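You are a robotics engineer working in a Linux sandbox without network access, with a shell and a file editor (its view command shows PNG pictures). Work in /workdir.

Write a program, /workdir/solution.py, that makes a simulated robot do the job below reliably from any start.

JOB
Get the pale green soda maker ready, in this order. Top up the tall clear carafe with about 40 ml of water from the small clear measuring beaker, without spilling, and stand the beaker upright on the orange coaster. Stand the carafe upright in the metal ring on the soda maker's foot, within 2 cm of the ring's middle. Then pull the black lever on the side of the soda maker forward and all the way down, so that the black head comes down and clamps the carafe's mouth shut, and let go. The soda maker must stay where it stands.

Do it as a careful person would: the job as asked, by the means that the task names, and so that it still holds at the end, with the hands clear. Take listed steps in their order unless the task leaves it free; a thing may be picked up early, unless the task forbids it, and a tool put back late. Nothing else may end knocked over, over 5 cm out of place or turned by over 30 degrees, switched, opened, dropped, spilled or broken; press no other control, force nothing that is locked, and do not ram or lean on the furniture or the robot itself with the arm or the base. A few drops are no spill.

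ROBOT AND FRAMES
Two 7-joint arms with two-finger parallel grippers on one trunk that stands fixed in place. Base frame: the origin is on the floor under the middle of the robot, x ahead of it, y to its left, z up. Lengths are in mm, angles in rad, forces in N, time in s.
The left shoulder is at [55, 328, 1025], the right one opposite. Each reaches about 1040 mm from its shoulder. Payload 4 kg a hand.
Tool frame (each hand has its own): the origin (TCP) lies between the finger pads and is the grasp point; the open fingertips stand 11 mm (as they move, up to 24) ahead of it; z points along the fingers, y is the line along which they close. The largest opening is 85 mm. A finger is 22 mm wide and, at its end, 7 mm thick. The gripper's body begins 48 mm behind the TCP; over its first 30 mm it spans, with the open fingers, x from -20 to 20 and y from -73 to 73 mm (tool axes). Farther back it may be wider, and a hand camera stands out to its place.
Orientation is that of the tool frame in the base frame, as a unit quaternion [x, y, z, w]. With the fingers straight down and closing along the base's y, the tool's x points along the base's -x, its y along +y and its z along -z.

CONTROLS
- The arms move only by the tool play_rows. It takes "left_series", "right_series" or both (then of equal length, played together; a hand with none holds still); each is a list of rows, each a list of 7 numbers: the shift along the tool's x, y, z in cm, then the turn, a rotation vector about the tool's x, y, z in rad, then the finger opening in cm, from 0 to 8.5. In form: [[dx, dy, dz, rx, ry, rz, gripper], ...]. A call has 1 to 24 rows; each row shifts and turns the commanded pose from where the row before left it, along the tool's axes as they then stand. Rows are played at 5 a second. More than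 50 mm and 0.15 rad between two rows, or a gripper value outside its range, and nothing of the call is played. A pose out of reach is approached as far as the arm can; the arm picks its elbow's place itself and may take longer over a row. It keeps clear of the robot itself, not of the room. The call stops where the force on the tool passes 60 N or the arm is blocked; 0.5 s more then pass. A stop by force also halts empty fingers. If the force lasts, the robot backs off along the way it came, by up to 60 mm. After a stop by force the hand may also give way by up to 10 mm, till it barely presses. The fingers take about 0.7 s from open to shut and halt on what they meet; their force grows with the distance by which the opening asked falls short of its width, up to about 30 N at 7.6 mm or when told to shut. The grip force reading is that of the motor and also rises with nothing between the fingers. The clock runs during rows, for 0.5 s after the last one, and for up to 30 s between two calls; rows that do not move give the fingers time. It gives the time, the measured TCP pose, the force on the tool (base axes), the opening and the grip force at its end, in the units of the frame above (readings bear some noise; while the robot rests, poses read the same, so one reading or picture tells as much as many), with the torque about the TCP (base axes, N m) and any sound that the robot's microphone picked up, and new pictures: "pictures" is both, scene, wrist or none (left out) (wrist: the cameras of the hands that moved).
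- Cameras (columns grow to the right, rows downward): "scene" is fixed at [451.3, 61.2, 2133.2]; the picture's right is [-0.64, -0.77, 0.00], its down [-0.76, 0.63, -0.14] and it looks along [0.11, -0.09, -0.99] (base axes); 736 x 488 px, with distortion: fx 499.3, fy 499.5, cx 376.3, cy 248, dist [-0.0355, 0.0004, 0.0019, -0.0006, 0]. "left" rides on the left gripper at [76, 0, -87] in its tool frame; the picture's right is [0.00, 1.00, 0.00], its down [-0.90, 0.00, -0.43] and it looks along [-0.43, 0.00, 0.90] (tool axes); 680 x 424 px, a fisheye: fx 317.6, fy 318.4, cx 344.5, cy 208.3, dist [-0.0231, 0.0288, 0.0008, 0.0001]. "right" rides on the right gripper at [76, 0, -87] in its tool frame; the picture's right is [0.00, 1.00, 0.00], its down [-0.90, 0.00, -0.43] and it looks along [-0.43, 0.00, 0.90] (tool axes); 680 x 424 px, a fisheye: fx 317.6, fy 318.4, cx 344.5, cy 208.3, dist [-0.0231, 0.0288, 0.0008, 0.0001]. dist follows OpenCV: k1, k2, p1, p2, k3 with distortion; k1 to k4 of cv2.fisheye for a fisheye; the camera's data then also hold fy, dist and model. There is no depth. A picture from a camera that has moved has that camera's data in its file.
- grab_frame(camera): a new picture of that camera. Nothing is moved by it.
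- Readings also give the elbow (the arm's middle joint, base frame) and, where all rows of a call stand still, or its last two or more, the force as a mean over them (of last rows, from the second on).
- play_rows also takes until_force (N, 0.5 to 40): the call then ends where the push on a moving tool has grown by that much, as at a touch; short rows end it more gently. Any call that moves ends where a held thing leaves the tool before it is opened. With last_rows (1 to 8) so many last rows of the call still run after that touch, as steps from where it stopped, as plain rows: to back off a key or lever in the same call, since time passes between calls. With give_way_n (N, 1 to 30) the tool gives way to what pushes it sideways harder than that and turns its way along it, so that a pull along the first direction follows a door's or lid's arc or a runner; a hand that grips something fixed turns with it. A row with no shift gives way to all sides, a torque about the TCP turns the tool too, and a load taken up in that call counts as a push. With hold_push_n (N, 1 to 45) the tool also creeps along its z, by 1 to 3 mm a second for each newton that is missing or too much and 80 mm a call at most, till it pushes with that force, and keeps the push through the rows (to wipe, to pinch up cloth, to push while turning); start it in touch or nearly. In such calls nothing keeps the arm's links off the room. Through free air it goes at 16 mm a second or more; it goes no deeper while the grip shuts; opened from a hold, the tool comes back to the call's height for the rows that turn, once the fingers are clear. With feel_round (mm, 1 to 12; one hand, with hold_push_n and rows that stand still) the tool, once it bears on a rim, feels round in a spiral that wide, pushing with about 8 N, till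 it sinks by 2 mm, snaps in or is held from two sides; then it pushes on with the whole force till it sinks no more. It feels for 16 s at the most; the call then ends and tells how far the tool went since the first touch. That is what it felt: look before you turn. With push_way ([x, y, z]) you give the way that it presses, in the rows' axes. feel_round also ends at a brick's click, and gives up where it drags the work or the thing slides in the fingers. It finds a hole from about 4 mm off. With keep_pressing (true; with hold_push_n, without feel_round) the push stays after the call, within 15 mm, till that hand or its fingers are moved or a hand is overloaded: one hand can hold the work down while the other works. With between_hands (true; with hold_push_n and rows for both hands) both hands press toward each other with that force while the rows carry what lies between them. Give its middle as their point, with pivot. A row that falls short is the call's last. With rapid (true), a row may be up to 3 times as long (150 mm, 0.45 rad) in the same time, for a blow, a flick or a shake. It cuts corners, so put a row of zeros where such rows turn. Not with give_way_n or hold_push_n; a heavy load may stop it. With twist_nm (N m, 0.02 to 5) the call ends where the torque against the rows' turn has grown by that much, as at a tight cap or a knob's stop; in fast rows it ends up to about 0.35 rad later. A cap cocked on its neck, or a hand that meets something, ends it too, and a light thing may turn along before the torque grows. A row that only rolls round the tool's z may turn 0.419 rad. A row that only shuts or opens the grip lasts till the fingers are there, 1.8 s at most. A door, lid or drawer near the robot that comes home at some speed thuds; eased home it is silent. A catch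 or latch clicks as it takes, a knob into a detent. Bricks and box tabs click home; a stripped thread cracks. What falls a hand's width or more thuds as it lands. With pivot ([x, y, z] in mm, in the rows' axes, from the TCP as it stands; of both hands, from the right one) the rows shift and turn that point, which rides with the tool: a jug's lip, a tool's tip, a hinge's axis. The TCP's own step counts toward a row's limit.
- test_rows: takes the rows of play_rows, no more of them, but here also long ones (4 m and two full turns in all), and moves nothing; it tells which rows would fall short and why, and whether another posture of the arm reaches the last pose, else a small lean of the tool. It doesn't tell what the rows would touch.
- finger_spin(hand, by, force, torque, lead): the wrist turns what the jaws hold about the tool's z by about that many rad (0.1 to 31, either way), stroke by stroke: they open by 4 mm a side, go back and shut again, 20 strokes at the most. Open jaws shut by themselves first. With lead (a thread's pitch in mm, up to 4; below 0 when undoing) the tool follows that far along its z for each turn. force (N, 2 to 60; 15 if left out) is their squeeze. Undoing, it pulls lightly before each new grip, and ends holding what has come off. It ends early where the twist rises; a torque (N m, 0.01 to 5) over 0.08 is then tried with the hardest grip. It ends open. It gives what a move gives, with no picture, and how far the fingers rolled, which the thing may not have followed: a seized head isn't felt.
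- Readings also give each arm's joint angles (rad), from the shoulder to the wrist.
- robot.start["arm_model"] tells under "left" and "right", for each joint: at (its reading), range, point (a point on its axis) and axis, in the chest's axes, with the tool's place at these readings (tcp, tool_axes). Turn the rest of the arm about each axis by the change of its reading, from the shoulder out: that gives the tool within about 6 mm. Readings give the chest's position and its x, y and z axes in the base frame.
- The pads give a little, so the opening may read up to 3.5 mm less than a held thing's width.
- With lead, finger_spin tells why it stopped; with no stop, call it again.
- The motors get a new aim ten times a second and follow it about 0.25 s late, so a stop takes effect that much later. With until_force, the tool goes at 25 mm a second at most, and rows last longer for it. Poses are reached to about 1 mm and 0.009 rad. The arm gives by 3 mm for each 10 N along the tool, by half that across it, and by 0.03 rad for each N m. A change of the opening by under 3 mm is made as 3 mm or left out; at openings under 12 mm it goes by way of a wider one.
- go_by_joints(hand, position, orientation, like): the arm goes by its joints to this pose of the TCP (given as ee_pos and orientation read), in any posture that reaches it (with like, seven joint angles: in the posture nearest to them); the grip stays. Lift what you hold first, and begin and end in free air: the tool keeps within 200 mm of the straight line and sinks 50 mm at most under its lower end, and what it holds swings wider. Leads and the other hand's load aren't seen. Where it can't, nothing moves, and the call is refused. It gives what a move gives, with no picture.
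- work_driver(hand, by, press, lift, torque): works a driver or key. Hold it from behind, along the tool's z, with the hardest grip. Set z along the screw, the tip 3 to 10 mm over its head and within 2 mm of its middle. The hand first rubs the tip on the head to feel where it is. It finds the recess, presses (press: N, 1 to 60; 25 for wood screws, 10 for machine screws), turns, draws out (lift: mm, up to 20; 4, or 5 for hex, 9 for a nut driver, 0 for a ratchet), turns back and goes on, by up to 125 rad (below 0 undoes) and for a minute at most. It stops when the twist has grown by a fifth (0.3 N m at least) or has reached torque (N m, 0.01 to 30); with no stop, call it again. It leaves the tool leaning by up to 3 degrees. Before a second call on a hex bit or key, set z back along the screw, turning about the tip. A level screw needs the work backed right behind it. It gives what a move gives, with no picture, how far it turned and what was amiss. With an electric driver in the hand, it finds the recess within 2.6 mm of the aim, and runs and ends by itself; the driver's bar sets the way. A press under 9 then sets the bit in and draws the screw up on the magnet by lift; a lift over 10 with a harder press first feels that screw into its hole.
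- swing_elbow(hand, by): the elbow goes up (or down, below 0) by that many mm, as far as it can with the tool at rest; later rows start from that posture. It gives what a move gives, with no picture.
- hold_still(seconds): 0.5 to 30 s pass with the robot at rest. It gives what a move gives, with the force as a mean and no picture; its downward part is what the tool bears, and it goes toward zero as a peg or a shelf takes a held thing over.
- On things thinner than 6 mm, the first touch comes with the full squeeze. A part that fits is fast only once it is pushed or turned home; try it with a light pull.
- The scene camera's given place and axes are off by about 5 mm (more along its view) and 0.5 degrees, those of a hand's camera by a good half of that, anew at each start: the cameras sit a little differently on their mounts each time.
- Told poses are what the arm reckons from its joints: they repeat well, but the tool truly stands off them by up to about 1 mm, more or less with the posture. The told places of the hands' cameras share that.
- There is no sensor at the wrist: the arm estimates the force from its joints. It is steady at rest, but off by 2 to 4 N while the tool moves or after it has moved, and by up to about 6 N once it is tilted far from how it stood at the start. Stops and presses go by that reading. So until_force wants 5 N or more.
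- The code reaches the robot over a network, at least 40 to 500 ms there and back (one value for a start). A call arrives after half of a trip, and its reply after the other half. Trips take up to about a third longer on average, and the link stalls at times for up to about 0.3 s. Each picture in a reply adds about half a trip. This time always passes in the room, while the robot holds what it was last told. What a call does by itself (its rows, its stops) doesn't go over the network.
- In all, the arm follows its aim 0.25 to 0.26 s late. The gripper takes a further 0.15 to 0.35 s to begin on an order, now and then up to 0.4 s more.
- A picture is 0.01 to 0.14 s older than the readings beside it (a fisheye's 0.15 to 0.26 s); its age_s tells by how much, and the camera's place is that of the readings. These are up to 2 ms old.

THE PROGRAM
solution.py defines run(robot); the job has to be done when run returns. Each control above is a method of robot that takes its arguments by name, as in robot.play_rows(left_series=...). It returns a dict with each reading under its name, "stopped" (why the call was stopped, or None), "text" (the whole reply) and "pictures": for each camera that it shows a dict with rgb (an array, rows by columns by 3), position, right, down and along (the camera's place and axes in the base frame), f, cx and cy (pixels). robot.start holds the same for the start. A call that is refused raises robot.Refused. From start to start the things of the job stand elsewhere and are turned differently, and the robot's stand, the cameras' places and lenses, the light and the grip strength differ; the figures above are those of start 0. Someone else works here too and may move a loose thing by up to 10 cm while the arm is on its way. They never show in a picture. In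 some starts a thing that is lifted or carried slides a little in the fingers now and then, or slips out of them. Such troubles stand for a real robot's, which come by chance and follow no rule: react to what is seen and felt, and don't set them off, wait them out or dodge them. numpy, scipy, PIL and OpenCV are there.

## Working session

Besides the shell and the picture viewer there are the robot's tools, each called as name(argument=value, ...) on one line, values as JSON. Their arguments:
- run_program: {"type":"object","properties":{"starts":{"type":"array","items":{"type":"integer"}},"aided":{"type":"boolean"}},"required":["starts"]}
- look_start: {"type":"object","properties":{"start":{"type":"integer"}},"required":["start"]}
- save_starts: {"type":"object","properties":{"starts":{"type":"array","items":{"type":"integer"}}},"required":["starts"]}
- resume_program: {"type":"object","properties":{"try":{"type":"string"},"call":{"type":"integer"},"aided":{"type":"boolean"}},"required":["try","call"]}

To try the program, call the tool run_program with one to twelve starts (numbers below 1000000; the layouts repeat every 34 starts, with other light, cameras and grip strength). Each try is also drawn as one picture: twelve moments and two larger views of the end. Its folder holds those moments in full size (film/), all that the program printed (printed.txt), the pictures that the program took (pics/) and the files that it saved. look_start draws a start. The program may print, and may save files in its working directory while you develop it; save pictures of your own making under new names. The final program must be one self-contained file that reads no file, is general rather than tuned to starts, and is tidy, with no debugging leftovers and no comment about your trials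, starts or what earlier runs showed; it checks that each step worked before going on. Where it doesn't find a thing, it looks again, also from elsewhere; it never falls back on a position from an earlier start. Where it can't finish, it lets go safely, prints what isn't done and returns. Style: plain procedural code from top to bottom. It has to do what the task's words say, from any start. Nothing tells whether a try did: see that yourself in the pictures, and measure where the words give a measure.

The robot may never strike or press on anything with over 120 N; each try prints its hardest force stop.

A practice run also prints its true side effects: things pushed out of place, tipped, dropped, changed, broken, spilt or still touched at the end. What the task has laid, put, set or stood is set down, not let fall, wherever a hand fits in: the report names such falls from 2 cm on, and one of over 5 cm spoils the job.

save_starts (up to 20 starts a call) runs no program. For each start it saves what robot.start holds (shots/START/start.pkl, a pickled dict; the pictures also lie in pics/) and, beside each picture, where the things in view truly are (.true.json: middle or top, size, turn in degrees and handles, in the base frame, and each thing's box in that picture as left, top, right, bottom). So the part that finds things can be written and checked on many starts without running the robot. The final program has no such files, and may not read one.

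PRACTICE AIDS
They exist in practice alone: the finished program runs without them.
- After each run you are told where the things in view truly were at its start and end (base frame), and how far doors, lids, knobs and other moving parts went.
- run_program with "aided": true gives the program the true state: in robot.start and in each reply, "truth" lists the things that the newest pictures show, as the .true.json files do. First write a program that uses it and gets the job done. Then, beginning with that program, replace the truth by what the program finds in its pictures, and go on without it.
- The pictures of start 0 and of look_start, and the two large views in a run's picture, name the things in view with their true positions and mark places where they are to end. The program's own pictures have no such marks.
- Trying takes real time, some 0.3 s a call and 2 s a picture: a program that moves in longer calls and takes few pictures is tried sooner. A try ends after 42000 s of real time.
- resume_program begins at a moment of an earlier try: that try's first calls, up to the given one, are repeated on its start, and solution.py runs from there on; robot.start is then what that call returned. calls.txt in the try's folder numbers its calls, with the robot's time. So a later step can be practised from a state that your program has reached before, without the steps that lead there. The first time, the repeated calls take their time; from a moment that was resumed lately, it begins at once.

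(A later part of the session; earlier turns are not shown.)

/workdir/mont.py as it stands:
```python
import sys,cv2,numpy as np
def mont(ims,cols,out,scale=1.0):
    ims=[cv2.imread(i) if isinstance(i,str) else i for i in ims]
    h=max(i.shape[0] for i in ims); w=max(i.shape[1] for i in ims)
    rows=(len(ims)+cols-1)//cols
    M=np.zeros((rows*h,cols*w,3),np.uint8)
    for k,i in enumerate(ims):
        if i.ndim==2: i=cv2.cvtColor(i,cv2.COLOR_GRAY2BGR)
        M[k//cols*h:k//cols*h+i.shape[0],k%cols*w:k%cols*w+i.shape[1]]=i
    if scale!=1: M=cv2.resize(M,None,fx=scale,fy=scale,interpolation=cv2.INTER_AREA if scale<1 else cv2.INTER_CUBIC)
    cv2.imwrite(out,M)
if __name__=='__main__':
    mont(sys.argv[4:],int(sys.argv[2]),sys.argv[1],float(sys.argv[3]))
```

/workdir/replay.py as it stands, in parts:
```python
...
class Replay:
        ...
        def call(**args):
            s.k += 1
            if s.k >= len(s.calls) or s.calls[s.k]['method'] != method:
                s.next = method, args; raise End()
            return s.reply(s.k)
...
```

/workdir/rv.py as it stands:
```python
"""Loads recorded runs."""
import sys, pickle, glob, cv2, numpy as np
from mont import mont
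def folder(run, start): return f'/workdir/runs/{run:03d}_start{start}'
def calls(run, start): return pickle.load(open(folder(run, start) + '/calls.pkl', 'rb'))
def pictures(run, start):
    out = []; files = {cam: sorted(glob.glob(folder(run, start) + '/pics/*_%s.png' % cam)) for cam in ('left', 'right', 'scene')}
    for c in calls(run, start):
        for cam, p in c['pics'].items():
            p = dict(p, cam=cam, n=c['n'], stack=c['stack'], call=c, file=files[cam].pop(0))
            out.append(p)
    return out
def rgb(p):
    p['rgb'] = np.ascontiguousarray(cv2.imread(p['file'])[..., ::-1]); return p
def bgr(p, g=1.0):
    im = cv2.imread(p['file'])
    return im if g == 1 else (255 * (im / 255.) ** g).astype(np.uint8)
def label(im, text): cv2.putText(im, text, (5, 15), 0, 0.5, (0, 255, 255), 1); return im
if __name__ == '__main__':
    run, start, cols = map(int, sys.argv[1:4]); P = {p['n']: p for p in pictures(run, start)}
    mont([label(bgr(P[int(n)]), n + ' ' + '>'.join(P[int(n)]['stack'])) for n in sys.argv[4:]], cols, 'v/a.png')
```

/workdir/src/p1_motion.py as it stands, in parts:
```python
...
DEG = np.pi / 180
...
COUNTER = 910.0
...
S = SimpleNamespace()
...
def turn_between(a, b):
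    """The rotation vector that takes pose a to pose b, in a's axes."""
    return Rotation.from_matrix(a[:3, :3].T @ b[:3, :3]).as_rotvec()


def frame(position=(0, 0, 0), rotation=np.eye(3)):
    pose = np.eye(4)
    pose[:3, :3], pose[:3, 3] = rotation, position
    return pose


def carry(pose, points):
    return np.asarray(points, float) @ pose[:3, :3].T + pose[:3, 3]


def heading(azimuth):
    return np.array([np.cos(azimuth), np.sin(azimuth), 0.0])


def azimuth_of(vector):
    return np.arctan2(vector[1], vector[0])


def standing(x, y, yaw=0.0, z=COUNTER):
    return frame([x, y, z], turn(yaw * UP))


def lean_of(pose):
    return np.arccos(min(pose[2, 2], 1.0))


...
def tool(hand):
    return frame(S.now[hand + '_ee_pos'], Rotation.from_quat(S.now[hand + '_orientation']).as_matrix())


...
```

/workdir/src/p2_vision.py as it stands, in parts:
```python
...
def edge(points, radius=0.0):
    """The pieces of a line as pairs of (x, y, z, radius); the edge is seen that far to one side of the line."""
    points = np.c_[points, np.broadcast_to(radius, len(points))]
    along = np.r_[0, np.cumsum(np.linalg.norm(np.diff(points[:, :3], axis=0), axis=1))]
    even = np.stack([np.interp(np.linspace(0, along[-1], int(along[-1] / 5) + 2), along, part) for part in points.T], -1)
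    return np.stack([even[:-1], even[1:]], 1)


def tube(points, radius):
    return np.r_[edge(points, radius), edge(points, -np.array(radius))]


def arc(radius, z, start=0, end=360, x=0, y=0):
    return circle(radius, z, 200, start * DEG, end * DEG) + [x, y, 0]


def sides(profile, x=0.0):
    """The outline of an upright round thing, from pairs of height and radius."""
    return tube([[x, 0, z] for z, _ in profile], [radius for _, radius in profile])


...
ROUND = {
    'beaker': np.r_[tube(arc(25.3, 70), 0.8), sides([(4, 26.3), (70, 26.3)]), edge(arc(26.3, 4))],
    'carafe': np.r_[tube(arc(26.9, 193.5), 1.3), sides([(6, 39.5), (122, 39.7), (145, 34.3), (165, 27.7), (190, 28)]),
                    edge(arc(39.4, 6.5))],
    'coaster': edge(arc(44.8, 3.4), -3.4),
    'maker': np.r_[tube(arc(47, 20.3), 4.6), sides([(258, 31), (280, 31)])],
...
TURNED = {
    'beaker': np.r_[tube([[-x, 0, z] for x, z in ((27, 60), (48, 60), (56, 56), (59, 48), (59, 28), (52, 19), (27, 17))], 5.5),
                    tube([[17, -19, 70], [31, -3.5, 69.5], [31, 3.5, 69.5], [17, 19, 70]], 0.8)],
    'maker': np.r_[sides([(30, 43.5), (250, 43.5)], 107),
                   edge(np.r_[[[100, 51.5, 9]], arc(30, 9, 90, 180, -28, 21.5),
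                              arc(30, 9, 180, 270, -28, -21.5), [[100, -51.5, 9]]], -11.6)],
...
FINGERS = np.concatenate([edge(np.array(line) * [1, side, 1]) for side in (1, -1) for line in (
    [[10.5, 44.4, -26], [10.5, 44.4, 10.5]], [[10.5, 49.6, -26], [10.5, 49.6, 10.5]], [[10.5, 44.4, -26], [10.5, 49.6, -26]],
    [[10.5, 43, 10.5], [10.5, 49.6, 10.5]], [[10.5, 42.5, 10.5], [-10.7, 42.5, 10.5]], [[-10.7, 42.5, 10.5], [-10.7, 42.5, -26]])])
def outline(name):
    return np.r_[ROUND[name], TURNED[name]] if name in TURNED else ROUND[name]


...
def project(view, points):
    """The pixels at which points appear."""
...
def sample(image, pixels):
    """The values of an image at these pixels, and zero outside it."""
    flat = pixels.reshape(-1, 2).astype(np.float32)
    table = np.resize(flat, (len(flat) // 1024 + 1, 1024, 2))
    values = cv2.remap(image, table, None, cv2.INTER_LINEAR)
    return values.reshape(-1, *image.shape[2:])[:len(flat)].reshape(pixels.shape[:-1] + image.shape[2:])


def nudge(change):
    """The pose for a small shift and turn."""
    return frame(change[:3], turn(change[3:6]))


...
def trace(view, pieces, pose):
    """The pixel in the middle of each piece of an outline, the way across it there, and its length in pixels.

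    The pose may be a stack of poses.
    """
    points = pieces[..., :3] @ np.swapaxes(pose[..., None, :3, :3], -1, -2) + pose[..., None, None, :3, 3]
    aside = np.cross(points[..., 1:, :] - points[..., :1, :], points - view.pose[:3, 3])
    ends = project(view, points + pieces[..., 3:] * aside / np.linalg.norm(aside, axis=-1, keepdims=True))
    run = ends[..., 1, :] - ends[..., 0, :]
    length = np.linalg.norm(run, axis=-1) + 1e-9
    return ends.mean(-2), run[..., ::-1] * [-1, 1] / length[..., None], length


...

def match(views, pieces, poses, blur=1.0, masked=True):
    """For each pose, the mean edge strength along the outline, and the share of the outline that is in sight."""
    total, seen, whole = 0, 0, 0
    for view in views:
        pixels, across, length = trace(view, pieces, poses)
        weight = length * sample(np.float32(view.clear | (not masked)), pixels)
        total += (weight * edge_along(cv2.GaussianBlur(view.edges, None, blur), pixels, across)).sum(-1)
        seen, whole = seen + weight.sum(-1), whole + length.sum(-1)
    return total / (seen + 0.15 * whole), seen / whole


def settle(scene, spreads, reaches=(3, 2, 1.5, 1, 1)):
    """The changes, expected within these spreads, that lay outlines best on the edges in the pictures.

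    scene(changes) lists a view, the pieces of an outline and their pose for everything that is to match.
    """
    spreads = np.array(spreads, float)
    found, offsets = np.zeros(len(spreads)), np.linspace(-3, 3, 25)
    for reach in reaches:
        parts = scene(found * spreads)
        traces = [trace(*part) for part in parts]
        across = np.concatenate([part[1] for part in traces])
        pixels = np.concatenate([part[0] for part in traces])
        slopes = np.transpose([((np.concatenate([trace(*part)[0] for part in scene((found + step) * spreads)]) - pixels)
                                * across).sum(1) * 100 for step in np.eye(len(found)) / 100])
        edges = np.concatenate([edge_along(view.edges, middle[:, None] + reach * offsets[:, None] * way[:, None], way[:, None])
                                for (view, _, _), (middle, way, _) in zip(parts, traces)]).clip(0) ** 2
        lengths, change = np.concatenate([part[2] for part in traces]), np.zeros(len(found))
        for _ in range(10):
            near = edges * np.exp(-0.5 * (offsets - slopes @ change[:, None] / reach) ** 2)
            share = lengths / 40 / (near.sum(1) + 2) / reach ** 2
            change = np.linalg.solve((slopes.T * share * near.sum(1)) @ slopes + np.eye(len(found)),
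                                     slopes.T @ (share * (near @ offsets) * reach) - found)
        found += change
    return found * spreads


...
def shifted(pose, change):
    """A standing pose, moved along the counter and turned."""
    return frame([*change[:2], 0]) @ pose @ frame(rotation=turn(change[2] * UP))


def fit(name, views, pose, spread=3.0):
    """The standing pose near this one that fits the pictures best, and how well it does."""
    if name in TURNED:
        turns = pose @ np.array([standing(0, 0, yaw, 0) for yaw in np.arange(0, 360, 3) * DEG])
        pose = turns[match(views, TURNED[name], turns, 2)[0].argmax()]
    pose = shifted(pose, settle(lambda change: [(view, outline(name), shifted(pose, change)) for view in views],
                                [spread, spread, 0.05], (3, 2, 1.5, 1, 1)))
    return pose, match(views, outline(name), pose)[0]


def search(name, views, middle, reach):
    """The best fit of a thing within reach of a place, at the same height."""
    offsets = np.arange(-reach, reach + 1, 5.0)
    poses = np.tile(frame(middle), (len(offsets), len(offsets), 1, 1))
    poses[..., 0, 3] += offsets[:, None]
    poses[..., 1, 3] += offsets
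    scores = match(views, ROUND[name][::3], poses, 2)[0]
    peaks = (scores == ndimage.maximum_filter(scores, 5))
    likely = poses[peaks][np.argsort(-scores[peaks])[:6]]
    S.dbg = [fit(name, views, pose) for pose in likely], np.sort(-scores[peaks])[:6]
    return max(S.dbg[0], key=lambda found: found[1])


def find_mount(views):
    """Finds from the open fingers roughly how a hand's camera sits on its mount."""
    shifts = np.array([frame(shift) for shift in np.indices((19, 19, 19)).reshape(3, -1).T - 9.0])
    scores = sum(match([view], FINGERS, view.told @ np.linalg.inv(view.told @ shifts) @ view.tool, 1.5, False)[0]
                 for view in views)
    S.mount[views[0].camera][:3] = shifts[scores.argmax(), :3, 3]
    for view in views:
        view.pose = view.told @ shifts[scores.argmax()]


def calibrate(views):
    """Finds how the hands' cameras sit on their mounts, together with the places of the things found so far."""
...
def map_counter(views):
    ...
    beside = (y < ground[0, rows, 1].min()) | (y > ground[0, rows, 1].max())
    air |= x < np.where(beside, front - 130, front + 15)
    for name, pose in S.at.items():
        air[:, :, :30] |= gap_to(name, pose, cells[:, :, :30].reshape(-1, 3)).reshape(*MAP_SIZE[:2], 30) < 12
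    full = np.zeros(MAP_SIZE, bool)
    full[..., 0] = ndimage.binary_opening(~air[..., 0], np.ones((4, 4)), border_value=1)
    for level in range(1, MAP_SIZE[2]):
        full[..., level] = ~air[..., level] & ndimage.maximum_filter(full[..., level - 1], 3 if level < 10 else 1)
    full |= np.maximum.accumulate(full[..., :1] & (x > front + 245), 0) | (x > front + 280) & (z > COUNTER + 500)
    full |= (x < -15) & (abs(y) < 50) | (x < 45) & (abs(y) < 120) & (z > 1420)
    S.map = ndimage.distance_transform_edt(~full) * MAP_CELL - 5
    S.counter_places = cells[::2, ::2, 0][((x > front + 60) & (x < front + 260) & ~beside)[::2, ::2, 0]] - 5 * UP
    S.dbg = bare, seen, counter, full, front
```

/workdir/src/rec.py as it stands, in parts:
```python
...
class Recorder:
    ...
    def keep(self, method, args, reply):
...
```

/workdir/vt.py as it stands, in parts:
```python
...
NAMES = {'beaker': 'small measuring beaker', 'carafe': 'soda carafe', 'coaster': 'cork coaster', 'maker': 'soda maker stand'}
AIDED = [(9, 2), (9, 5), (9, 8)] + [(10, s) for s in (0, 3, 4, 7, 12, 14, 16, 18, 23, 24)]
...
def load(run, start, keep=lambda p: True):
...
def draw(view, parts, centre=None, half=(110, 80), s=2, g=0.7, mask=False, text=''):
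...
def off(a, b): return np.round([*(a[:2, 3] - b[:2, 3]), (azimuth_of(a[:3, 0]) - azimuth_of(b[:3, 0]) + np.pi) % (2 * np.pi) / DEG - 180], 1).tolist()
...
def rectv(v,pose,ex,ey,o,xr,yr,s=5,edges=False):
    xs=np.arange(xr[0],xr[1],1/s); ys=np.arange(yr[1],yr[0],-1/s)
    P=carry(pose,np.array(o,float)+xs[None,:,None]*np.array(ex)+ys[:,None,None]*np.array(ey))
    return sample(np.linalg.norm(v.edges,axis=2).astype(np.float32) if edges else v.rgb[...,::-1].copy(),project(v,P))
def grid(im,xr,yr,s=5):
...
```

View /workdir/v/a.png

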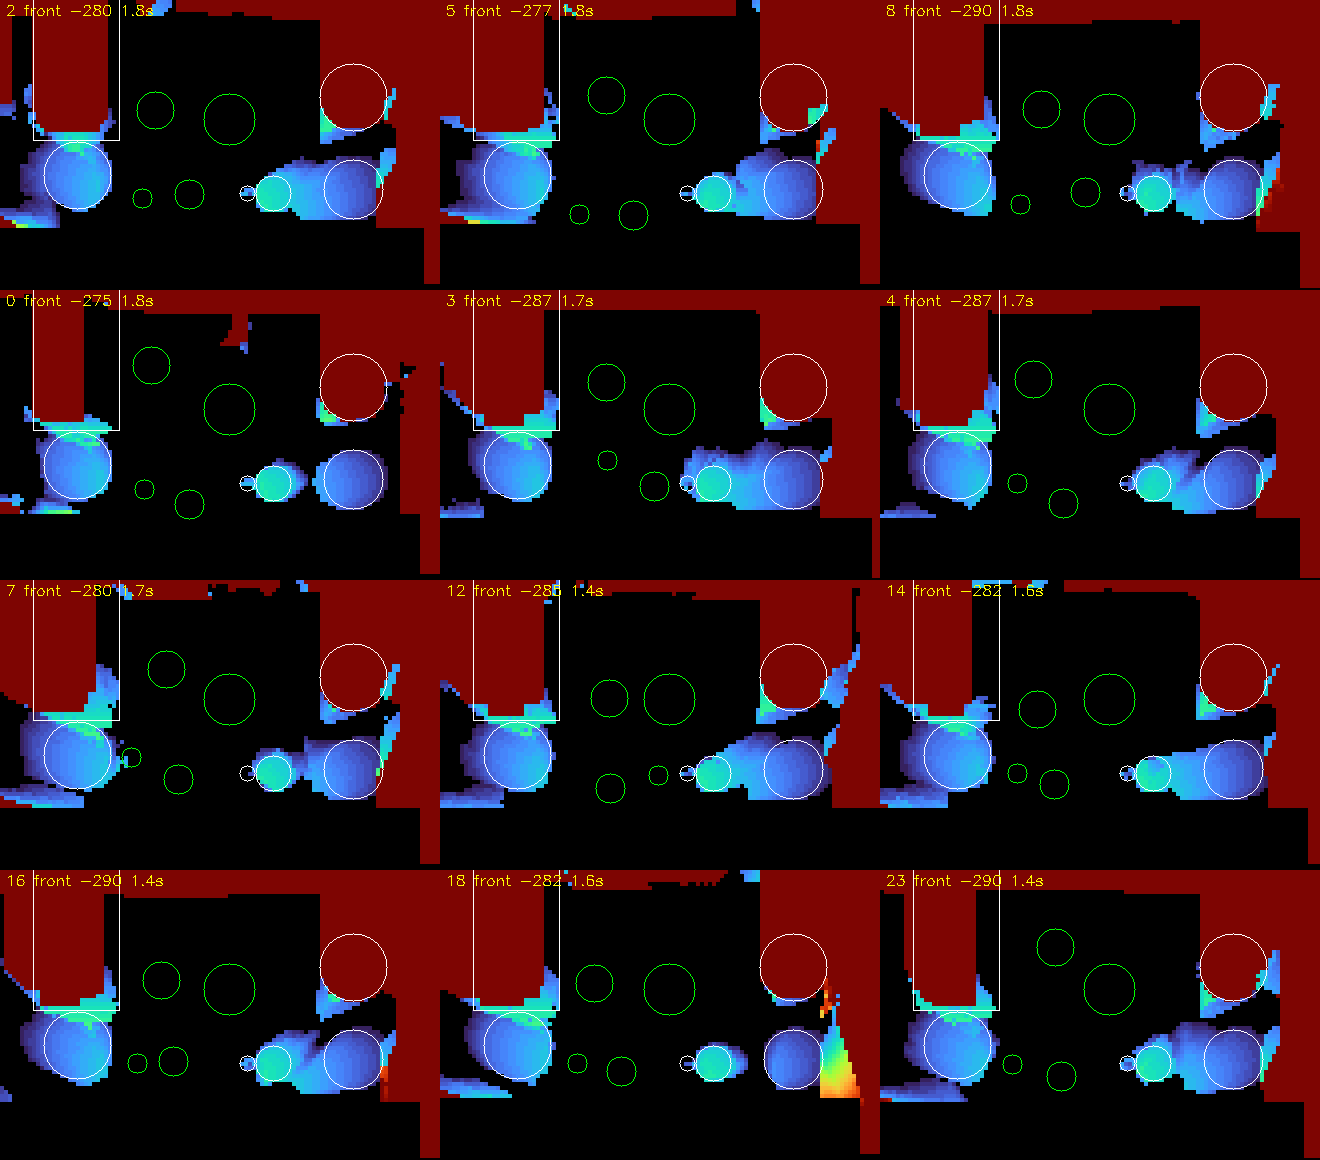

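```bash
cd /workdir; python - <<'EOF'
s=open('src/p2_vision.py').read()
s=s.replace("""    full |= np.maximum.accumulate(full[..., :1] & (x > front + 245), 0) | (x > front + 280) & (z > COUNTER + 500)
""","""    appliances = np.maximum.accumulate(full[..., :12].any(2, keepdims=True) & (x > front + 250), 0)
    full |= ndimage.maximum_filter(appliances, (5, 5, 1)) | (x > front + 280) & (z > COUNTER + 500)
""")
s=s.replace('''def find_mount(''','''def fit_held(view):
    """How the held thing sits between the fingers, and how well that fits the picture of the left camera."""
    pieces = outline(S.held)
    slips = np.array([nudge([x, 0, z, 0, swing * DEG, 0]) for x in range(-20, 21, 2) for z in range(-20, 21, 2)
                      for swing in range(-18, 19, 3)])
    doubt = np.linalg.norm(slips[:, :3, 3], axis=1) / 400 + np.abs(slips[:, 0, 2]) / 8
    scores = match([view], pieces[::2], view.tool @ slips @ S.in_hand, 2, False)[0]
    pose = slips[(scores - doubt).argmax()] @ S.in_hand
    turns = pose @ np.array([standing(0, 0, yaw, 0) for yaw in np.arange(-20, 21, 2) * DEG])
    if S.held in TURNED:
        pose = turns[match([view], TURNED[S.held], view.tool @ turns, 2, False)[0].argmax()]
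    pose = nudge(settle(lambda change: [(view, pieces, view.tool @ nudge(change) @ pose)], [3, 1, 3, 0.03, 0.05, 0.03])) @ pose
    return pose, match([view], pieces, view.tool @ pose, 1, False)[0]


def find_mount(''')
open('src/p2_vision.py','w').write(s)
EOF
cat >> vt.py <<'EOF'
def prepared(run, start, keep):
    V=load(run,start,lambda p:p['cam']!='scene' and ('survey' in p['stack'] or keep(p))); H=[v for v in V if 'survey' in v.stack]; T=H[-1].truth or [c['at'] for c in rv.calls(run,start) if len(c['at'])==4][0]
    for cam in('left','right'): find_mount([v for v in H if v.camera==cam])
    S.at={n:T[n] for n in NAMES}; calibrate(H)
    for v in V: v.pose=v.told@nudge(S.mount[v.camera])
    return H,[v for v in V if 'survey' not in v.stack]
EOF
cat > t_hand.py <<'EOF'
from vt import *
ims=[]
for run,start in AIDED[int(sys.argv[1])::2]:
    H,V=prepared(run,start,lambda p:'check_grip' in p['stack']); line=[]
    for v in V:
        S.held,S.in_hand=v.call['held'],v.call['in_hand']; pose,sc=fit_held(v); W=v.tool@pose; t=v.T[NAMES[S.held]]
        c=carry(W,[-19.5,0,35] if S.held=='beaker' else [0,0,97])
        line.append('%d%s %.2f %s y%.0f t%.0f/%d'%(v.n,S.held[0],sc,np.round(c-t['centre']).astype(int).tolist(),off(W,standing(0,0,t['yaw']*DEG))[2]*(S.held=='beaker'),lean_of(W)/DEG,t['tilt']))
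        if start==int(sys.argv[2]): ims.append(draw(v,[(outline(S.held),W)],carry(v.tool,[0,0,5]),(130,125),2 if 0 else 1.5,text=S.held))
    print(start,' | '.join(line))
if ims: mont(ims,3,'v/a.png')
EOF
export OMP_NUM_THREADS=1 OPENBLAS_NUM_THREADS=1; python t_hand.py 0 14 > /tmp/a & python t_hand.py 1 -1 > /tmp/b; wait; cat /tmp/a /tmp/b
```

```text
2 27b 0.54 [8, -7, -5] y4 t5/0 | 33b 0.56 [1, -1, 2] y1 t25/24 | 41b 0.41 [-1, -3, 1] y-8 t20/23 | 58b 0.57 [2, -2, -1] y0 t2/0 | 62b 0.51 [-1, 0, 1] y-0 t1/2 | 78c 0.56 [2, -3, -1] y0 t1/0 | 84c 0.55 [11, -5, -3] y0 t4/1 | 87c 0.42 [-7, 4, 0] y0 t5/0
8 27b 0.68 [3, -1, 4] y-2 t2/0 | 33b 0.58 [-1, 1, -2] y0 t24/24 | 41b 0.56 [0, 1, -3] y0 t24/24 | 59b 0.62 [0, 0, -1] y0 t0/0 | 61b 0.57 [-2, 0, -2] y0 t2/0 | 78c 0.49 [-7, 6, 2] y-0 t4/0 | 84c 0.45 [-7, 3, 1] y-0 t3/0 | 87c 0.48 [-19, 3, -5] y-0 t11/0
3 28b 0.62 [0, 1, 1] y1 t1/0 | 35b 0.57 [-1, 0, 2] y1 t23/24 | 44b 0.55 [0, 0, 1] y0 t23/24 | 53b 0.64 [1, 0, 1] y1 t1/0 | 65b 0.65 [-1, 0, -1] y-1 t1/0 | 67b 0.67 [-1, 1, -3] y-0 t3/0 | 84c 0.58 [2, 0, -1] y-0 t0/1 | 90c 0.59 [1, -3, 0] y-0 t2/0 | 93c 0.52 [-10, 5, -1] y-0 t7/0
7 27b 0.55 [0, 0, 2] y-1 t0/0 | 35b 0.43 [6, 2, 2] y-1 t28/24 | 44b 0.54 [0, -1, 2] y-1 t25/25
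14 31b 0.56 [-1, 1, -2] y-2 t0/0 | 37b 0.52 [1, 4, 0] y12 t23/24 | 46b 0.56 [1, 4, -2] y13 t24/24 | 52b 0.62 [-1, 0, -1] y0 t1/1 | 64b 0.60 [-1, -1, -1] y-2 t1/0 | 67b 0.56 [-1, 1, -2] y0 t1/1 | 83c 0.53 [-10, 2, 5] y0 t4/0 | 89c 0.47 [-7, -1, 3] y0 t3/1 | 92c 0.47 [2, -2, -4] y0 t0/1
18 30b 0.52 [2, 1, 4] y-2 t2/0 | 38b 0.59 [4, 3, 4] y12 t23/24 | 47b 0.46 [0, 1, 0] y-0 t23/24 | 52b 0.45 [-2, -3, 0] y10 t3/1 | 64b 0.48 [-2, 0, 0] y7 t3/0 | 67b 0.52 [-1, 1, 1] y-1 t2/0 | 83c 0.53 [-4, 3, 0] y0 t2/0
24 27b 0.57 [0, -2, -1] y2 t0/0
5 27b 0.42 [5, 1, 3] y11 t4/0 | 35b 0.45 [6, 0, 2] y16 t33/24 | 43b 0.57 [2, 0, -1] y-0 t24/24 | 61b 0.59 [0, -1, -1] y1 t2/0 | 65b 0.61 [1, 0, 0] y0 t0/0 | 82c 0.52 [6, -1, -3] y-0 t2/0 | 88c 0.54 [3, -3, -2] y-0 t1/0 | 91c 0.46 [-15, 3, -1] y-0 t9/0
0 27b 0.65 [4, -4, -4] y-1 t4/0 | 36b 0.57 [-1, 1, -2] y1 t24/24 | 45b 0.58 [-1, 2, -2] y-0 t21/22 | 51b 0.59 [-1, 0, -1] y0 t2/2 | 63b 0.56 [0, 0, -2] y-1 t1/0 | 65b 0.58 [1, 0, -1] y0 t1/0 | 84c 0.50 [-10, -1, 4] y0 t4/0 | 90c 0.49 [-9, 0, 3] y0 t4/0 | 93c 0.49 [-2, -2, -12] y0 t5/0
4 28b 0.61 [3, 0, 5] y1 t2/0 | 35b 0.55 [0, 1, 0] y0 t28/28 | 44b 0.53 [-4, 3, -8] y-0 t22/28 | 52b 0.53 [0, 0, 0] y-0 t3/3 | 64b 0.59 [0, 1, -1] y-0 t1/0 | 66b 0.65 [1, 0, -1] y-0 t3/1 | 82c 0.54 [19, -6, -3] y0 t9/1 | 88c 0.57 [2, 0, -2] y0 t1/1 | 91c 0.51 [-8, 5, -5] y0 t6/1
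12 27b 0.56 [0, 0, 0] y-0 t1/0 | 34b 0.52 [-2, -4, 0] y-12 t24/24 | 43b 0.53 [-2, -4, 0] y-12 t24/24 | 49b 0.53 [0, 0, -1] y-0 t1/1 | 64b 0.70 [-1, 0, -2] y0 t1/0
16 27c 0.56 [0, -1, -2] y0 t1/1 | 30c 0.61 [0, -2, -2] y0 t1/0 | 46b 0.66 [2, 0, 4] y-1 t2/0 | 53b 0.57 [-3, 1, -3] y-1 t18/24 | 62b 0.54 [-1, 2, -3] y-0 t18/21 | 69b 0.64 [-1, 0, 0] y-0 t2/2 | 81b 0.51 [-1, -1, 0] y0 t1/0 | 87b 0.62 [0, 0, 1] y-0 t1/0 | 104c 0.63 [0, -2, -2] y0 t1/0 | 110c 0.58 [-1, -2, -1] y0 t2/0 | 113c 0.48 [-10, 2, -1] y0 t5/0
23 27b 0.47 [5, -1, -2] y9 t3/0 | 35b 0.56 [1, 0, 0] y4 t24/24 | 44b 0.62 [0, 0, 0] y-0 t24/24 | 51b 0.58 [2, 3, 1] y13 t1/0 | 66b 0.56 [-2, 1, -1] y-0 t3/0 | 69b 0.63 [-1, -1, -2] y-0 t3/0 | 87c 0.49 [3, -1, -2] y0 t1/0 | 93c 0.53 [4, -5, -3] y0 t2/0 | 96c 0.42 [5, -3, -11] y0 t1/0
```

View /workdir/v/a.png

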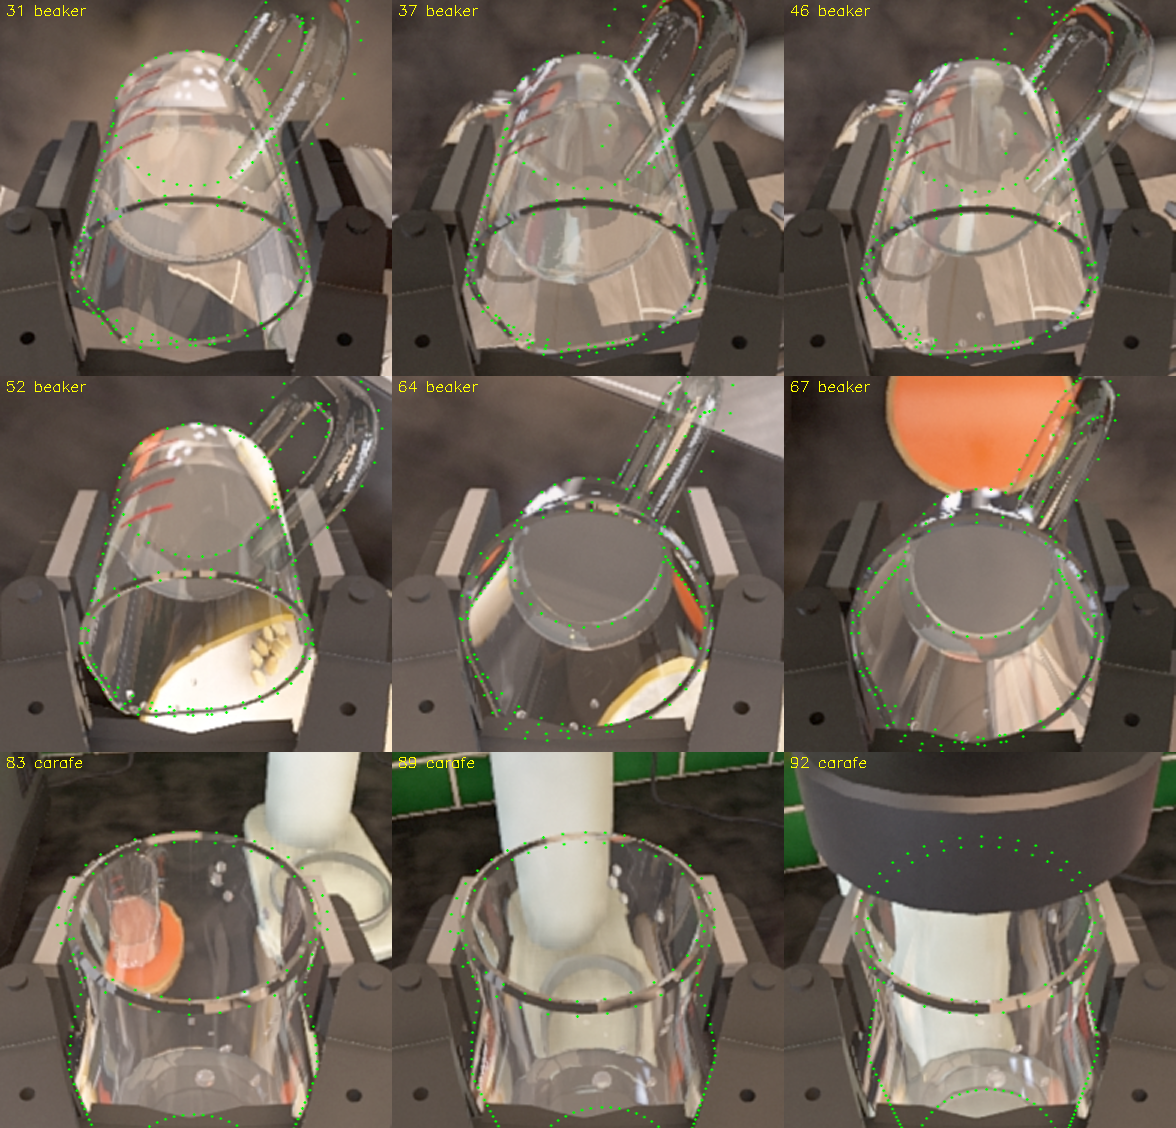

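```bash
cd /workdir; sed -i 's#int(along\[-1\] / 5) + 2#int(along[-1] / 3) + 2#; s/ROUND\[name\]\[::3\]/ROUND[name][::5]/' src/p2_vision.py; python - <<'EOF'
from vt import *
top=[];ctop=[];side=[];cside=[]
for run,start in AIDED:
    H,V=prepared(run,start,lambda p:'check_grip' in p['stack'])
    for v in V:
        n=v.call['held']
        if v.T[NAMES[n]]['tilt']>0 or v.truth[n][2,3]>1150: continue
        T=v.truth[n]; rim=tube(arc(25.1,70,50,310),.9) if n=='beaker' else tube(arc(26.9,193.5),1.1)
        c=settle(lambda c:[(v,rim,frame(c)@T)],[1,1,.5],(5,4,3,2,1,1)); T=frame(c)@T
        (top if n=='beaker' else ctop).append(rectv(v,T,[1,0,0],[0,1,0],[0,0,70 if n=='beaker' else 193.5],(-40,40),(-30,30),8,edges=True))
        d=carry(np.linalg.inv(T),v.pose[:3,3]); a=azimuth_of(d); R=np.hypot(*d[:2])
        if n=='carafe': cside.append(rectv(v,T,heading(a+np.pi/2),[0,0,1],heading(a)*27**2/R,(-40,40),(140,200),8,edges=True))
        elif R>60 and abs(np.sin(a))<.15: side.append(rectv(v,T,heading(a+np.pi/2),[0,0,1],heading(a)*26**2/R,(-40,40),(10,70),8,edges=True))
print(len(top),len(ctop),len(side))
mont([grid(np.mean(top,0)*170,(-40,40),(-30,30),8),grid(np.mean(ctop,0)*170,(-40,40),(-30,30),8),grid(np.mean(side,0)*170,(-40,40),(10,70),8),grid(np.mean(cside,0)*170,(-40,40),(140,200),8)],2,'v/a.png')
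for nm,im in(('b',np.mean(top,0)),('c',np.mean(ctop,0))):
    for a in (0,10,20,30,40,50,60,90,135,180):
        r=np.arange(20,38,.1); p=0
        for sg in (1,-1): p=p+ndimage.map_coordinates(im,[(30-sg*r*np.sin(a*DEG))*8,(40+r*np.cos(a*DEG))*8],order=1)/2
        k=np.where((p==ndimage.maximum_filter1d(p,9))&(p>.55))[0]; print(nm,a,[(round(r[i],1).item(),round(p[i],1).item()) for i in k].__repr__()[:90])
EOF
```

```text
33 22 7
b 0 [(26.3, 0.699999988079071), (30.3, 0.699999988079071), (32.8, 0.800000011920929)]
b 10 [(20.0, 0.6000000238418579), (24.0, 0.699999988079071), (25.6, 0.699999988079071), (28.5, 
b 20 [(21.4, 0.699999988079071), (25.9, 1.100000023841858), (27.3, 0.699999988079071), (28.4, 0
b 30 [(24.5, 1.100000023841858), (25.6, 0.8999999761581421), (26.6, 1.2000000476837158)]
b 40 [(23.9, 1.0), (25.2, 1.0), (26.1, 1.399999976158142), (31.4, 0.6000000238418579), (33.2, 0
b 50 [(20.2, 0.6000000238418579), (23.8, 1.2000000476837158), (26.0, 1.399999976158142), (29.4,
b 60 [(23.9, 1.100000023841858), (26.0, 1.2999999523162842), (27.6, 0.6000000238418579)]
b 90 [(23.9, 1.100000023841858), (26.0, 1.600000023841858)]
b 135 [(24.0, 1.2000000476837158), (26.1, 1.600000023841858), (29.3, 0.800000011920929), (31.8, 
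b 180 [(20.0, 0.6000000238418579), (20.5, 0.6000000238418579), (24.0, 1.0), (26.0, 1.29999995231
c 0 [(25.4, 0.800000011920929), (28.2, 1.100000023841858)]
c 10 [(25.2, 1.100000023841858), (28.0, 1.100000023841858)]
c 20 [(25.2, 1.0), (28.0, 1.100000023841858)]
c 30 [(25.3, 0.8999999761581421), (28.0, 1.2000000476837158), (36.0, 0.6000000238418579)]
c 40 [(25.4, 0.699999988079071), (28.6, 1.0)]
c 50 [(20.0, 0.6000000238418579), (25.6, 0.6000000238418579), (28.6, 1.0)]
c 60 [(27.4, 0.8999999761581421), (32.1, 0.8999999761581421)]
c 90 [(20.0, 0.6000000238418579), (22.3, 0.6000000238418579), (23.3, 0.699999988079071), (24.7,
c 135 [(20.0, 0.800000011920929), (25.2, 1.399999976158142), (28.1, 1.2999999523162842), (30.2, 
c 180 [(20.0, 0.699999988079071), (22.5, 0.699999988079071), (25.1, 1.5), (26.4, 0.8999999761581
```

View /workdir/v/a.png

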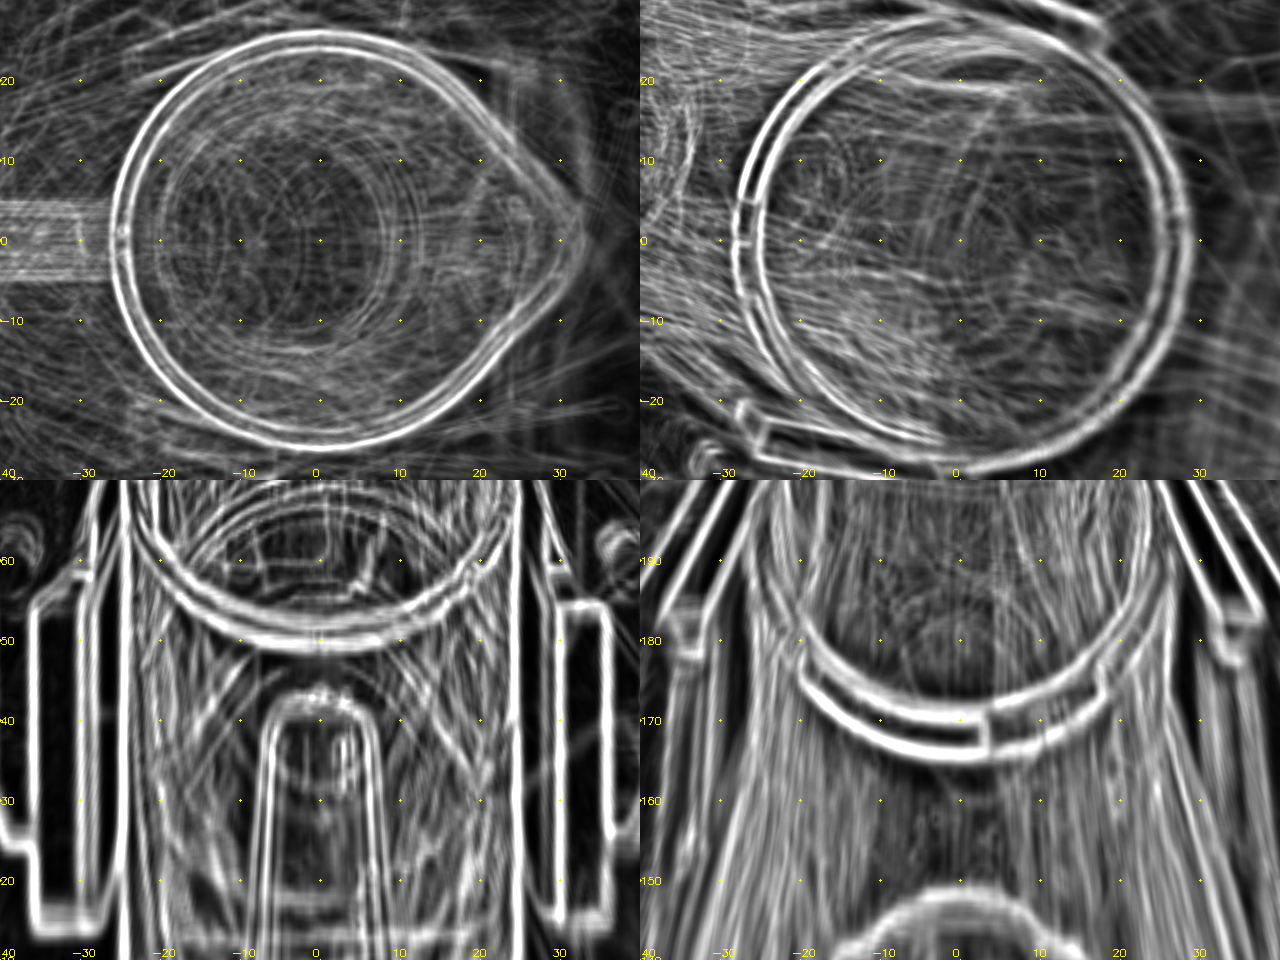

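```bash
cd /workdir; python - <<'EOF'
s=open('src/p2_vision.py').read()
s=s.replace("""    'beaker': np.r_[tube(arc(25.3, 70), 0.8), sides([(4, 26.3), (70, 26.3)]), edge(arc(26.3, 4))],
    'carafe': np.r_[tube(arc(26.9, 193.5), 1.3), sides([(6, 39.5), (122, 39.7), (145, 34.3), (165, 27.7), (190, 28)]),
                    edge(arc(39.4, 6.5))],""","""    'beaker': np.r_[edge(arc(24, 70, 40, 320)), edge(arc(26, 70, 40, 320)), sides([(4, 26), (70, 26)]), edge(arc(26, 4))],
    'carafe': np.r_[edge(arc(25.2, 194)), edge(arc(28.1, 194)), edge(arc(39.2, 6.5)),
                    sides([(6, 39.2), (122, 39.2), (145, 34), (165, 27.5), (192, 27.8)])],""")
s=s.replace("tube([[17, -19, 70], [31, -3.5, 69.5], [31, 3.5, 69.5], [17, 19, 70]], 0.8)","tube([[19.2, -16, 70], [30, -4, 70], [31.6, 0, 70], [30, 4, 70], [19.2, 16, 70]], 0.9)")
a=s.index("    aside = np.cross(points"); b=s.index("    run = ends")
s=s[:a]+'''    along, radius = points[..., 1:, :] - points[..., :1, :], pieces[..., 3:]
    size = np.linalg.norm(along, axis=-1, keepdims=True)
    along, flare = along / size, np.diff(radius, axis=-2) / size
    rise = ((view.pose[:3, 3] - points) * along).sum(-1, keepdims=True)
    to_eye = view.pose[:3, 3] - points - rise * along
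    away = np.linalg.norm(to_eye, axis=-1, keepdims=True)
    toward = np.clip((radius + flare * rise) / away, -1, 1)
    ends = project(view, points + radius / away * (toward * to_eye + np.sqrt(1 - toward ** 2) * np.cross(to_eye, along)))
'''+s[b:]
s=s.replace("blur=1.0, masked=True","blur=1.0").replace("sample(np.float32(view.clear | (not masked)), pixels)","in_sight(view, pieces, pixels)").replace(", 1.5, False)",", 1.5)")
s=s.replace("def match(",'''def in_sight(view, pieces, pixels):
    return sample(np.float32(view.clear | (pieces is FINGERS)), pixels)


def match(''')
s=s.replace("""        lengths, change = np.concatenate([part[2] for part in traces]), np.zeros(len(found))
""","""        lengths = np.concatenate([length * in_sight(view, pieces, middle)
                                  for (view, pieces, _), (middle, _, length) in zip(parts, traces)])
        change = np.zeros(len(found))
""")
a=s.index('def fit_held('); b=s.index('def find_mount(')
s=s[:a]+'''def fit_held(views):
    """How the held thing sits between the fingers, and how well that fits the pictures."""
    hand, pieces = views[0].tool, outline(S.held)
    grid = np.moveaxis(np.meshgrid(np.arange(-18, 19, 1.5), np.arange(-18, 19, 1.5), np.arange(-15, 16, 3) * DEG), 0, -1)
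    slips = np.array([nudge([x, 0, z, 0, swing, 0]) for x, z, swing in grid.reshape(-1, 3)])
    scores = match(views, ROUND[S.held][::2], hand @ slips @ S.in_hand, 2)[0].reshape(grid.shape[:3])
    scores -= np.linalg.norm(grid / [400, 400, 6], axis=-1)
    peaks = np.flatnonzero(scores == ndimage.maximum_filter(scores, 3))
    fits = []
    for pose in [S.in_hand, *slips[peaks[np.argsort(-scores.flat[peaks])[:4]]] @ S.in_hand]:
        if S.held in TURNED:
            pose = best_turn(S.held, views, hand @ pose, 15)
            pose = np.linalg.inv(hand) @ pose
        pose = nudge(settle(lambda change: [(view, pieces, hand @ nudge(change) @ pose) for view in views],
                            [2, 0.7, 2, 0.01, 0.04, 0.01], (3, 2, 1.5, 1, 1))) @ pose
        doubt = np.linalg.norm(turn_between(S.in_hand, pose)[:2]) / 6
        fits.append((pose, match(views, pieces, hand @ pose)[0] - doubt))
    return max(fits, key=lambda found: found[1])


'''+s[b:]
a=s.index('def fit(name'); b=s.index("    pose = shifted(pose, settle")
s=s[:a]+'''def best_turn(name, views, pose, limit=180):
    """The pose, turned about its own axis by up to limit degrees so as to fit the pictures."""
    turns = pose @ np.array([standing(0, 0, yaw, 0) for yaw in np.linspace(-limit, limit, 121) * DEG])
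    return turns[match(views, TURNED[name], turns, 2)[0].argmax()] if name in TURNED else pose


def fit(name, views, pose, spread=3.0):
    """The standing pose near this one that fits the pictures best, and how well it does."""
    pose = best_turn(name, views, pose)
'''+s[b:]
s=s.replace("""        if S.held in TURNED:
            pose = best_turn(S.held, views, hand @ pose, 15)
            pose = np.linalg.inv(hand) @ pose
""","""        pose = np.linalg.inv(hand) @ best_turn(S.held, views, hand @ pose, 15)
""")
open('src/p2_vision.py','w').write(s)
s=open('t_hand.py').read()
s=s.replace("S.held,S.in_hand=v.call['held'],v.call['in_hand']; pose,sc=fit_held(v);","S.held,S.in_hand=v.call['held'],v.call['in_hand']\n        if run<11 and S.held=='beaker': S.in_hand=S.in_hand@frame([7.5,0,0]); S.in_hand[1,3]=carry(S.in_hand,[0,0,49])[1]*-1+S.in_hand[1,3]\n        pose,sc=fit_held([v]);")
s=s.replace("text=S.held","mask=True,text=S.held")
open('t_hand.py','w').write(s)
EOF
export OMP_NUM_THREADS=1 OPENBLAS_NUM_THREADS=1; time (python t_hand.py 0 18 > /tmp/a & python t_hand.py 1 -1 > /tmp/b; wait); cat /tmp/a /tmp/b
```

```text
2 27b 0.45 [1, -4, 2] y6 t3/0 | 33b 0.60 [1, 0, 1] y1 t24/24 | 41b 0.48 [-1, -4, 8] y-10 t20/23 | 58b 0.53 [1, -2, 0] y-1 t1/0 | 62b 0.55 [1, 0, 1] y-0 t3/2 | 78c 0.56 [2, -2, 0] y0 t1/0 | 84c 0.62 [-8, 2, 5] y0 t3/1 | 87c 0.41 [1, -1, 2] y0 t1/0
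8 27b 0.64 [4, 0, 4] y-3 t3/0 | 33b 0.56 [-1, 1, -4] y0 t25/24 | 41b 0.57 [-1, 1, -11] y0 t27/24 | 59b 0.65 [0, 0, -5] y0 t1/0 | 61b 0.60 [0, 0, -5] y0 t0/0 | 78c 0.71 [1, 0, -2] y-0 t0/0 | 84c 0.70 [1, 0, -1] y-0 t0/0 | 87c 0.49 [3, -1, -5] y-0 t1/0
3 28b 0.61 [-1, 1, 0] y1 t1/0 | 35b 0.55 [0, 0, 0] y0 t24/24 | 44b 0.56 [0, 1, 0] y0 t23/24 | 53b 0.68 [-1, 0, -1] y1 t1/0 | 65b 0.70 [0, 0, -4] y-0 t0/0 | 67b 0.64 [2, 0, -5] y0 t1/0 | 84c 0.72 [1, 0, 0] y-0 t0/1 | 90c 0.72 [-4, 1, 2] y-0 t1/0 | 93c 0.49 [3, 1, -3] y-0 t0/0
7 27b 0.63 [0, 1, 2] y-1 t0/0 | 35b 0.45 [-1, -1, 2] y-2 t24/24 | 44b 0.52 [0, 0, 3] y3 t26/25
14 31b 0.56 [-1, 0, -2] y-1 t0/0 | 37b 0.54 [1, 3, -1] y11 t24/24 | 46b 0.55 [2, 4, -1] y13 t23/24 | 52b 0.61 [-1, 0, -1] y-1 t0/1 | 64b 0.52 [2, -1, -3] y1 t9/0 | 67b 0.51 [-1, 0, -2] y0 t0/1 | 83c 0.62 [1, 0, -1] y0 t1/0 | 89c 0.73 [-1, -1, 0] y0 t0/1 | 92c 0.41 [2, -1, -4] y0 t0/1
18 30b 0.54 [0, 0, 1] y-2 t1/0 | 38b 0.60 [0, 1, 0] y-1 t24/24 | 47b 0.57 [-1, 1, -1] y-1 t23/24 | 52b 0.52 [2, 0, 0] y-1 t1/1 | 64b 0.45 [-1, 1, 4] y1 t2/0 | 67b 0.49 [0, 1, 0] y-2 t1/0 | 83c 0.62 [-2, 5, 1] y0 t2/0
24 27b 0.52 [0, -1, -1] y2 t1/0
5 27b 0.51 [1, 0, 0] y1 t1/0 | 35b 0.58 [1, 2, 0] y-3 t24/24 | 43b 0.55 [1, 1, -1] y0 t24/24 | 61b 0.59 [-1, 0, 0] y1 t1/0 | 65b 0.60 [2, 0, 0] y2 t1/0 | 82c 0.65 [2, -1, -1] y-0 t0/0 | 88c 0.63 [-8, 1, 3] y-0 t3/0 | 91c 0.44 [-3, 0, -7] y-0 t3/0
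0 27b 0.58 [2, -2, -4] y-1 t1/0 | 36b 0.57 [-1, 1, -5] y0 t25/24 | 45b 0.56 [-3, 5, -10] y-1 t18/22 | 51b 0.60 [0, 0, -1] y-0 t3/2 | 63b 0.50 [0, 0, -5] y-1 t0/0 | 65b 0.62 [0, 0, -6] y-0 t1/0 | 84c 0.64 [0, -1, -1] y0 t0/0 | 90c 0.65 [0, -2, -1] y0 t0/0 | 93c 0.50 [11, -5, 3] y0 t7/0
4 28b 0.62 [0, 0, 0] y-1 t0/0 | 35b 0.53 [1, 1, 0] y0 t28/28 | 44b 0.54 [-5, 3, -11] y0 t23/28 | 52b 0.63 [1, 0, 1] y-1 t3/3 | 64b 0.60 [0, 1, 0] y-0 t1/0 | 66b 0.66 [-2, 1, -10] y-1 t3/1 | 82c 0.64 [2, 0, -2] y0 t1/1 | 88c 0.75 [1, 0, -1] y0 t1/1 | 91c 0.48 [2, 2, -1] y0 t1/1
12 27b 0.67 [0, -1, 1] y-1 t0/0 | 34b 0.55 [1, -1, 1] y0 t24/24 | 43b 0.51 [0, 0, 0] y1 t24/24 | 49b 0.61 [0, 0, -1] y-0 t1/1 | 64b 0.70 [-1, 0, 0] y0 t1/0
16 27c 0.64 [0, 1, -2] y0 t0/1 | 30c 0.69 [-1, 0, -1] y0 t0/0 | 46b 0.62 [-1, 0, -1] y-1 t0/0 | 53b 0.56 [0, -1, -3] y-1 t25/24 | 62b 0.55 [-1, 1, -8] y0 t22/21 | 69b 0.70 [0, 0, 0] y-0 t2/2 | 81b 0.58 [-1, -1, -1] y0 t0/0 | 87b 0.67 [0, -1, -4] y0 t1/0 | 104c 0.67 [0, 0, -1] y0 t0/0 | 110c 0.71 [-1, 0, -1] y0 t1/0 | 113c 0.51 [12, -2, 3] y0 t8/0
23 27b 0.41 [5, 3, -1] y-5 t2/0 | 35b 0.55 [0, -2, 0] y-2 t24/24 | 44b 0.50 [2, 3, 1] y12 t24/24 | 51b 0.62 [0, -1, 1] y-2 t0/0 | 66b 0.56 [-2, 1, -7] y-1 t5/0 | 69b 0.69 [0, 0, -1] y-0 t1/0 | 87c 0.60 [1, -1, -2] y0 t1/0 | 93c 0.66 [0, -1, -1] y0 t0/0 | 96c 0.48 [11, -3, 4] y0 t8/0
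real	1m2.392s
user	1m50.288s
sys	0m11.647s
```

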